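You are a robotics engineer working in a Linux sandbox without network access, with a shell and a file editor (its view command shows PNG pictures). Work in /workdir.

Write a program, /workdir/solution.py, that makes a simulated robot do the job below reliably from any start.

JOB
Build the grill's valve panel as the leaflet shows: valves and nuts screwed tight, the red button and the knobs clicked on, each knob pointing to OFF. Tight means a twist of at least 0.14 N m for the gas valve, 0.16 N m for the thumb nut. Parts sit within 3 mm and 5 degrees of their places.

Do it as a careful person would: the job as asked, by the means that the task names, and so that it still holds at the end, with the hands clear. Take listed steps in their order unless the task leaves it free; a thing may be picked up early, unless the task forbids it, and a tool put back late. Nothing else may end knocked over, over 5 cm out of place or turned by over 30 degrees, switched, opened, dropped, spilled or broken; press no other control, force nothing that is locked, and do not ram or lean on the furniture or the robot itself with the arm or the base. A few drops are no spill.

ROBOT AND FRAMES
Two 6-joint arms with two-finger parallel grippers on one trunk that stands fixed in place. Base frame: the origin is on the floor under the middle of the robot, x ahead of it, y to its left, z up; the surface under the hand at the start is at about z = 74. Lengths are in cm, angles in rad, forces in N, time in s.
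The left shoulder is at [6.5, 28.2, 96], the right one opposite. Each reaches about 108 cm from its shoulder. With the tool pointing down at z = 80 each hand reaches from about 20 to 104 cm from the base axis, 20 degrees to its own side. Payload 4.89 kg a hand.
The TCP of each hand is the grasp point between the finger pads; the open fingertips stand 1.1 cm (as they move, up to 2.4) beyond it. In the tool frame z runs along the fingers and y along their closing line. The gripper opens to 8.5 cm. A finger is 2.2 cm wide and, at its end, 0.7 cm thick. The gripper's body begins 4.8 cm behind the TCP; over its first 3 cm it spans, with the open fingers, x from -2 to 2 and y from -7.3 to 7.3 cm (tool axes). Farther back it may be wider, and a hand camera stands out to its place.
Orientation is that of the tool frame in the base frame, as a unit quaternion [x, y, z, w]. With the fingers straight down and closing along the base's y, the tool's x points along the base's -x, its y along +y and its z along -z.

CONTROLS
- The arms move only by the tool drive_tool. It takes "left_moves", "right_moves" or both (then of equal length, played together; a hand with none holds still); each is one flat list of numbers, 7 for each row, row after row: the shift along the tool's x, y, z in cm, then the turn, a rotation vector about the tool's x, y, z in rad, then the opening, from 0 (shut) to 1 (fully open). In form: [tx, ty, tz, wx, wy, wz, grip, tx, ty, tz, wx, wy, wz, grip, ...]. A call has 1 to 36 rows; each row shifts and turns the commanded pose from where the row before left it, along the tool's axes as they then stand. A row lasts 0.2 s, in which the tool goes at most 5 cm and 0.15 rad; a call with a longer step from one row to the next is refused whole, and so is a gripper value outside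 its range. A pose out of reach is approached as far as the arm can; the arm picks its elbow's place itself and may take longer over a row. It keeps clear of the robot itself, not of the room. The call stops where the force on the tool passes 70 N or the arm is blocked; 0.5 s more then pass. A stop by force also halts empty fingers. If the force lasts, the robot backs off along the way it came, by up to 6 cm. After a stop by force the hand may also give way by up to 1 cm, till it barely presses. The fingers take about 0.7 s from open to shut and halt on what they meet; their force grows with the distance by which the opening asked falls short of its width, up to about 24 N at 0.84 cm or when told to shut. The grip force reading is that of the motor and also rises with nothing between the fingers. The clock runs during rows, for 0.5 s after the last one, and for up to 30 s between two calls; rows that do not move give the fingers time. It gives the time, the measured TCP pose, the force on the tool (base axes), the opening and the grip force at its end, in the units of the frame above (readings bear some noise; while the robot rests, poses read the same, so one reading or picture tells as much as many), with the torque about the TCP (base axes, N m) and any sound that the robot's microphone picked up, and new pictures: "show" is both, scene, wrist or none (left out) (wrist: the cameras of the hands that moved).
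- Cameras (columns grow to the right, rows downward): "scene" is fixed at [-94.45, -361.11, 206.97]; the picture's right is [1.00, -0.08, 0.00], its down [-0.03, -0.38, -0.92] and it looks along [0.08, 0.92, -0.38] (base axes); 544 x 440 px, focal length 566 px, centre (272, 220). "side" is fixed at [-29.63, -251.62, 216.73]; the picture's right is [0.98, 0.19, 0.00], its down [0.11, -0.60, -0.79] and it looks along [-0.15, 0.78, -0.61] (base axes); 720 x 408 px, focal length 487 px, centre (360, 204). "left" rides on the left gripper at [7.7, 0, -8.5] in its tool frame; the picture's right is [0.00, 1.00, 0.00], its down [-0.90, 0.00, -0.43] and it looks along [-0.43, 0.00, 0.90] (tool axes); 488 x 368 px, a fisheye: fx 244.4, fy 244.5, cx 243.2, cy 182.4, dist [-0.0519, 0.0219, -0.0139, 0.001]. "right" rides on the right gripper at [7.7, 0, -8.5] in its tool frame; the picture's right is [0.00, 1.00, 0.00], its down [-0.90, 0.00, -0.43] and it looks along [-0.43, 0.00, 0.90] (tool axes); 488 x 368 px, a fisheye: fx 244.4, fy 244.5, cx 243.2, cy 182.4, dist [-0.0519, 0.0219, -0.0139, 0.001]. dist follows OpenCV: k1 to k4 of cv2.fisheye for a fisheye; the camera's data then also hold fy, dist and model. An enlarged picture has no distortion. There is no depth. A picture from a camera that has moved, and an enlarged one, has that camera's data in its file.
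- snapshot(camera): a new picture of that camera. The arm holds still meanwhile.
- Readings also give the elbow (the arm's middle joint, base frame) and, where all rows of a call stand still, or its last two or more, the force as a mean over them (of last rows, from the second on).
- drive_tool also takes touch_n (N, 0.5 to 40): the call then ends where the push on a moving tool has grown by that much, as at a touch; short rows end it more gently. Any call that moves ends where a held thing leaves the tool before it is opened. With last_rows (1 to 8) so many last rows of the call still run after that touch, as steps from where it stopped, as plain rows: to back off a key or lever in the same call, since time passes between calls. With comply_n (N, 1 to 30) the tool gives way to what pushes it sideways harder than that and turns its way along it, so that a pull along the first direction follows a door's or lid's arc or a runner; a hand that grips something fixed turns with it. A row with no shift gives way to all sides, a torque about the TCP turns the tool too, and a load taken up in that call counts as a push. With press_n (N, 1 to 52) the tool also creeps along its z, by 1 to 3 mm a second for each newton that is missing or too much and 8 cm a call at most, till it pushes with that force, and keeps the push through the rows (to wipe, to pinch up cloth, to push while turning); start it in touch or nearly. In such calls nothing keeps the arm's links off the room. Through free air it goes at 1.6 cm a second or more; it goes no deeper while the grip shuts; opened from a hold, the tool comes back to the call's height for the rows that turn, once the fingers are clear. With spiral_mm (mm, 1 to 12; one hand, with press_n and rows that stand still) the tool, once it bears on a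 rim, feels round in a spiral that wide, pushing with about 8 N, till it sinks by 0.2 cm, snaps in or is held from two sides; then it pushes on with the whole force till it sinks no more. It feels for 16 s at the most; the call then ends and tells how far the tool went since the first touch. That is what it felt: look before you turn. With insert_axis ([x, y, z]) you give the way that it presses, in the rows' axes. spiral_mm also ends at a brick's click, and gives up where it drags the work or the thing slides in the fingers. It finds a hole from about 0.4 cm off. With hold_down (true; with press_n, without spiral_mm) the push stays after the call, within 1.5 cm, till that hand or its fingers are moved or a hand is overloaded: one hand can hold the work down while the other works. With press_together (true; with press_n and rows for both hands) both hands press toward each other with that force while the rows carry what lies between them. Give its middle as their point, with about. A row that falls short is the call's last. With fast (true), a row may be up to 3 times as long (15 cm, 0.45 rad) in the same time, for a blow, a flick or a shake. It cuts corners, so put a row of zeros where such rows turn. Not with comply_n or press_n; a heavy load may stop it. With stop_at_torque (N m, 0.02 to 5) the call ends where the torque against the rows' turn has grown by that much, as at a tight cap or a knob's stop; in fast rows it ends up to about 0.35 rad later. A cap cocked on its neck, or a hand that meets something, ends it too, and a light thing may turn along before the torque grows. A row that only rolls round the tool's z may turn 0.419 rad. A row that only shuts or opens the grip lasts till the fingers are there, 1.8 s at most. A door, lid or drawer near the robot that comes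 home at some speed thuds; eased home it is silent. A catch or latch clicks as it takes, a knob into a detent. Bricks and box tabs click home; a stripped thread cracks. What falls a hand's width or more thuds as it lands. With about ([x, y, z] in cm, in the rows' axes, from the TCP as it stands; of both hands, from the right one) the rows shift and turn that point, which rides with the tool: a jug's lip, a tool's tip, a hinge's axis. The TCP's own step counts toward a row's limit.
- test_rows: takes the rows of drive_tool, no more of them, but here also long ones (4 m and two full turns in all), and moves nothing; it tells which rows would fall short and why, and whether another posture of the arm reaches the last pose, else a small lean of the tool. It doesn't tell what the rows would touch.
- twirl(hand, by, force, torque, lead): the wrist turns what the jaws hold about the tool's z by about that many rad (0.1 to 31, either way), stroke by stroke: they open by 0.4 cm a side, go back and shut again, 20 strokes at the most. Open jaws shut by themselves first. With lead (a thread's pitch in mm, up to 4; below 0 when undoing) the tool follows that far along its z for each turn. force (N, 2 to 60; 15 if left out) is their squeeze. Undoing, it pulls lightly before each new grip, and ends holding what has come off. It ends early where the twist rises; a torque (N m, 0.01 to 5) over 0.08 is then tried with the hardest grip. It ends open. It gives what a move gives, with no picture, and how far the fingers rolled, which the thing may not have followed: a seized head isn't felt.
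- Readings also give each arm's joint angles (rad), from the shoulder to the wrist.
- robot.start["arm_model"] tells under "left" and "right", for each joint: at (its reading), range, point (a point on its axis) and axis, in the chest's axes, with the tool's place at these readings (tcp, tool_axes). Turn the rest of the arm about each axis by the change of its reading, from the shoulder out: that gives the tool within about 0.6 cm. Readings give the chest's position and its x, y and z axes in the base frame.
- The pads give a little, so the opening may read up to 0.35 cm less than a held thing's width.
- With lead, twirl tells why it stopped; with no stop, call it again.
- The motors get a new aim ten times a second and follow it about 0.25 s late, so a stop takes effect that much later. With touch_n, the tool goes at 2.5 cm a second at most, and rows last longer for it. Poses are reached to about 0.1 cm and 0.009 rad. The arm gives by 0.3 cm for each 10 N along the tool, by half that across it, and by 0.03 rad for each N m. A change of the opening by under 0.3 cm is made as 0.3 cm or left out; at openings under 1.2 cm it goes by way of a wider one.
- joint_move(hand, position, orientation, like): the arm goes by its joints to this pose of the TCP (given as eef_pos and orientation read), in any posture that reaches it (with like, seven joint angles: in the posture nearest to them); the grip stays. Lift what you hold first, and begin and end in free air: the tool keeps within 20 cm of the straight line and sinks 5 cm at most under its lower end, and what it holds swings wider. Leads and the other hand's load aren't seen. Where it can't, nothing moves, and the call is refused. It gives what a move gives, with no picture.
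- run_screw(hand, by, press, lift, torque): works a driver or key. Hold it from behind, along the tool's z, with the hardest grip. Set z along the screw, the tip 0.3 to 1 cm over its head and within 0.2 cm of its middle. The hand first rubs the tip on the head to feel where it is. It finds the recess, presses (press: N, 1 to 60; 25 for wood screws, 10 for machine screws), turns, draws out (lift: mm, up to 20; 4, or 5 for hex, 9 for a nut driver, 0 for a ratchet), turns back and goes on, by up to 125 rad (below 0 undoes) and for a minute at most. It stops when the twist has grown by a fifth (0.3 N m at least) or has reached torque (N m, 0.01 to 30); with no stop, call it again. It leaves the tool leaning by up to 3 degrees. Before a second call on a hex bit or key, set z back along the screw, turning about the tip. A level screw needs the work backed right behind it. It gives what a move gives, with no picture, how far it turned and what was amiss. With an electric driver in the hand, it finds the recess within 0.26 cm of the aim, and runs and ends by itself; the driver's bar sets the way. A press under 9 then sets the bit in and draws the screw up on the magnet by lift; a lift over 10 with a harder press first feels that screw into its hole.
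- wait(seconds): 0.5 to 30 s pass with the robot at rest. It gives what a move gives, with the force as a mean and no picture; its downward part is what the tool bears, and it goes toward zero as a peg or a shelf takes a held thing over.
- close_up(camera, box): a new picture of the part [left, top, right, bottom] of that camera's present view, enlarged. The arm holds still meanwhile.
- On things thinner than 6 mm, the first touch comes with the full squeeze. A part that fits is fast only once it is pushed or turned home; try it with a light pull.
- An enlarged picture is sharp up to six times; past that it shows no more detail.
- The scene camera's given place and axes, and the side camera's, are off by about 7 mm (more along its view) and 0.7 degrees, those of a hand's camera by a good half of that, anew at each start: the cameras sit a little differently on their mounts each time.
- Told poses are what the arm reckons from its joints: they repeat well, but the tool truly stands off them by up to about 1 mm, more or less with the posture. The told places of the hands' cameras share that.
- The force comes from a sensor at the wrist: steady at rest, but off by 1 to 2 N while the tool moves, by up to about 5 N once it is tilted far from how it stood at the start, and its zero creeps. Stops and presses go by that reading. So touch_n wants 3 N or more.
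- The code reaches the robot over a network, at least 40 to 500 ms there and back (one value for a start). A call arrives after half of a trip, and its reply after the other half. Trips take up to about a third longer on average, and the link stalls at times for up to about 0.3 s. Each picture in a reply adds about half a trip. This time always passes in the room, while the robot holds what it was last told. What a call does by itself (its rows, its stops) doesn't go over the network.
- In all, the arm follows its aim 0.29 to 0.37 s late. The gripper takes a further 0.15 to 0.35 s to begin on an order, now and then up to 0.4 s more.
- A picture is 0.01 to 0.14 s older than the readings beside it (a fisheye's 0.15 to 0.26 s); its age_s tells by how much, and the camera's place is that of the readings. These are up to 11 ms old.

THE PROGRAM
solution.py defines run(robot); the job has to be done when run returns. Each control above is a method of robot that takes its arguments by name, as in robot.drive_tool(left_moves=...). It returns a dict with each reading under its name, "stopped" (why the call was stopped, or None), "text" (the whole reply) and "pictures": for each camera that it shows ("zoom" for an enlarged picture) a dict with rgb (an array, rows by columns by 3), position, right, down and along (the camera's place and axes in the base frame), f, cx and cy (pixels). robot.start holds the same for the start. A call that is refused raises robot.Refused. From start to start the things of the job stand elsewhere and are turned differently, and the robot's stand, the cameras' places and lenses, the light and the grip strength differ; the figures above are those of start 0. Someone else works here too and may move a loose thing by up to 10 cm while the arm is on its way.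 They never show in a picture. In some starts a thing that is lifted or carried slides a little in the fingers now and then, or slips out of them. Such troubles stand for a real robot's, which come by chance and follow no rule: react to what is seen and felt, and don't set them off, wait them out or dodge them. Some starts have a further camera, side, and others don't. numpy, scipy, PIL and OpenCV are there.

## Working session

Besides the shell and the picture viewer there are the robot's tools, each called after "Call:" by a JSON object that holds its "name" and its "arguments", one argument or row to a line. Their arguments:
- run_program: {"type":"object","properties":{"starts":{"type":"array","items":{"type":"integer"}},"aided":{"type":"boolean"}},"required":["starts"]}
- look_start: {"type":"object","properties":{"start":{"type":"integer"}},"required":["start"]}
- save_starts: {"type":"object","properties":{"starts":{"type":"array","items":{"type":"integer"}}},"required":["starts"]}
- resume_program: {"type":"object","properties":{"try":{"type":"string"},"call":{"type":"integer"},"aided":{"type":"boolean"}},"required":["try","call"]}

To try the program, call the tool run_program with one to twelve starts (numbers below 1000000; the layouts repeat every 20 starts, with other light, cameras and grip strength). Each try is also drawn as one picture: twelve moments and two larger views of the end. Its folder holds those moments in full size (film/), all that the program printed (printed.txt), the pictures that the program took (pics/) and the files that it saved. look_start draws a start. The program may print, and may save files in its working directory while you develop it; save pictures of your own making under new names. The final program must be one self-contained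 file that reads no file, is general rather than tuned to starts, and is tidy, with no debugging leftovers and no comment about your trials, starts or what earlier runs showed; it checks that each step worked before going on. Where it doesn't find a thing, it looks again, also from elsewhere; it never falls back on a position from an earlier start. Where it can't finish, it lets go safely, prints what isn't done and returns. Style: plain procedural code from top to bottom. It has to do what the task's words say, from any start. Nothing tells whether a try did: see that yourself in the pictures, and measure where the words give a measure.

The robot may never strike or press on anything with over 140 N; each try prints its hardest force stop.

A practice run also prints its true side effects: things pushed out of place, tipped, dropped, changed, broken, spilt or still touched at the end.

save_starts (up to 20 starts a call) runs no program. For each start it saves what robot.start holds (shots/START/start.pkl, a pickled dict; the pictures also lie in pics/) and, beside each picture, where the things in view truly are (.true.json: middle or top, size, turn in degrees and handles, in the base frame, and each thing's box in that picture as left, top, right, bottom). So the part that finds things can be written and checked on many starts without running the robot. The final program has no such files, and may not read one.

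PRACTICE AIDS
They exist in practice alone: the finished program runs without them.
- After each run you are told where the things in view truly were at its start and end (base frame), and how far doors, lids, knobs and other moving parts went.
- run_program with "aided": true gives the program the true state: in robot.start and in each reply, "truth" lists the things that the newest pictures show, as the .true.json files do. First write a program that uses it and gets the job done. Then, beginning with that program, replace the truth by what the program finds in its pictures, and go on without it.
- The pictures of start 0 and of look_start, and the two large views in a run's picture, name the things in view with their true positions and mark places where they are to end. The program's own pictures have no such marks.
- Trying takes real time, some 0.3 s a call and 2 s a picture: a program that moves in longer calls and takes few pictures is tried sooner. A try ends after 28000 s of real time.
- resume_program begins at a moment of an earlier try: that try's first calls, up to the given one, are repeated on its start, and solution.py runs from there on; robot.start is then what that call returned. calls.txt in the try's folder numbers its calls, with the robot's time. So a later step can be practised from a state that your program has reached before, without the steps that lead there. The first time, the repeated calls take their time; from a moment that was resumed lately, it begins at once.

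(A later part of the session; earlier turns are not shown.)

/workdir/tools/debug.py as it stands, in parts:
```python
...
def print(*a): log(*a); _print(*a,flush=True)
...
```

View /tmp/a.png

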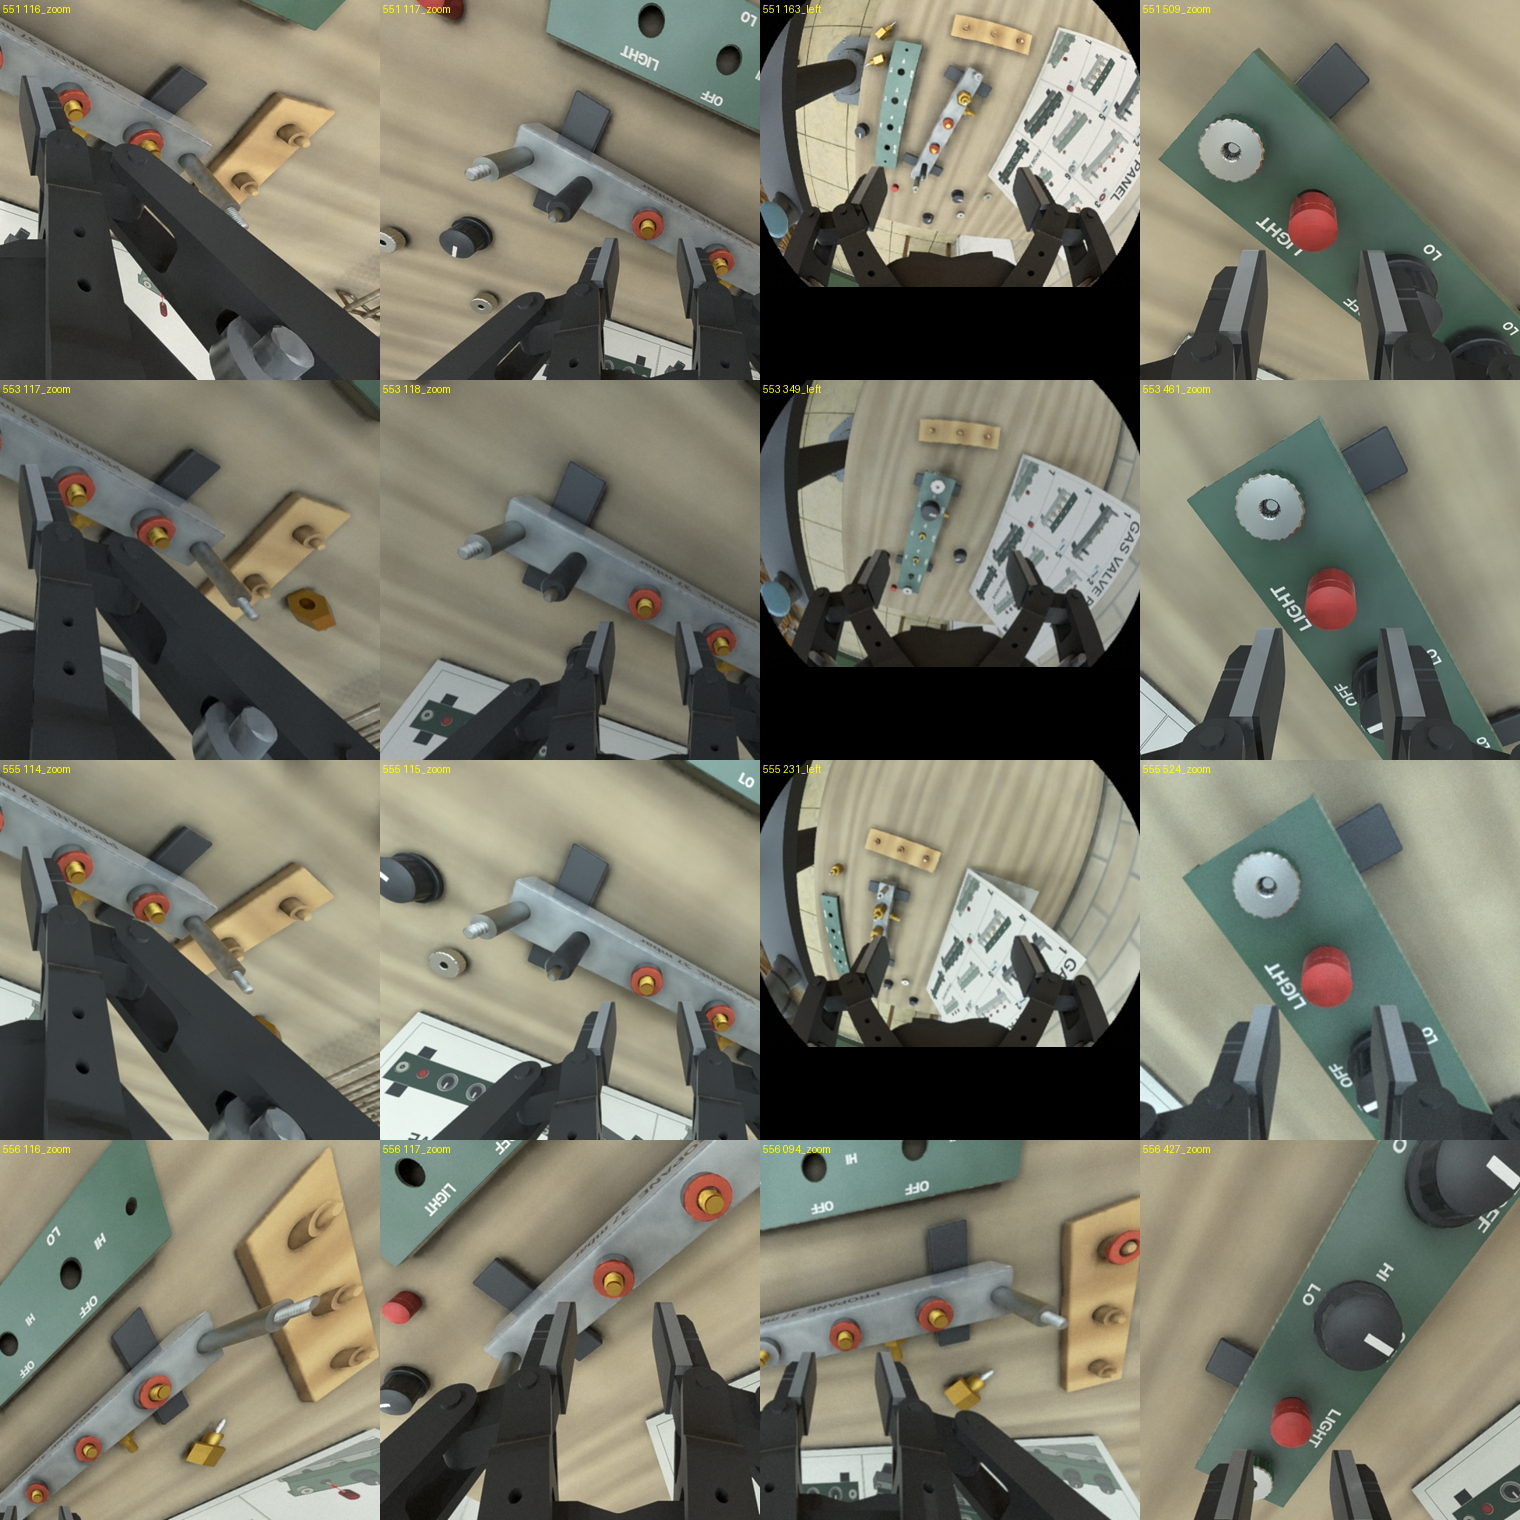

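```bash
cd /workdir && md5sum solution.py runs/04[89]_start*/solution.py | cut -c1-32 | sort | uniq -c; grep -nE "open\(|truth|pickle|imwrite|imread|\.save\(|sleep|log\('" solution.py; python -c "import solution; print('imports', callable(solution.run))"; cat runs/04[89]_start*/printed.txt | sort | uniq -c | sort -rn; grep -l "Trying again" runs/04[89]_start*/printed.txt | wc -l
```

```text
     21 318bdbe21a8ee45066f45e7fc6418f7f
imports True
     19 The panel is built.
     11 Trying again: no button is to be seen.
      5 Trying again: the valve slipped out of the fingers.
      2 Trying again: the valve is not where it should be.
      2 Trying again: the knob slipped out of the fingers.
      2 Trying again: the fingers did not get the knob.
      1 Trying again: the fingers did not get the valve.
      1 Trying again: the fingers did not get the nut.
      1 Trying again: the button slipped out of the fingers.
      1 Not done: button
9
```

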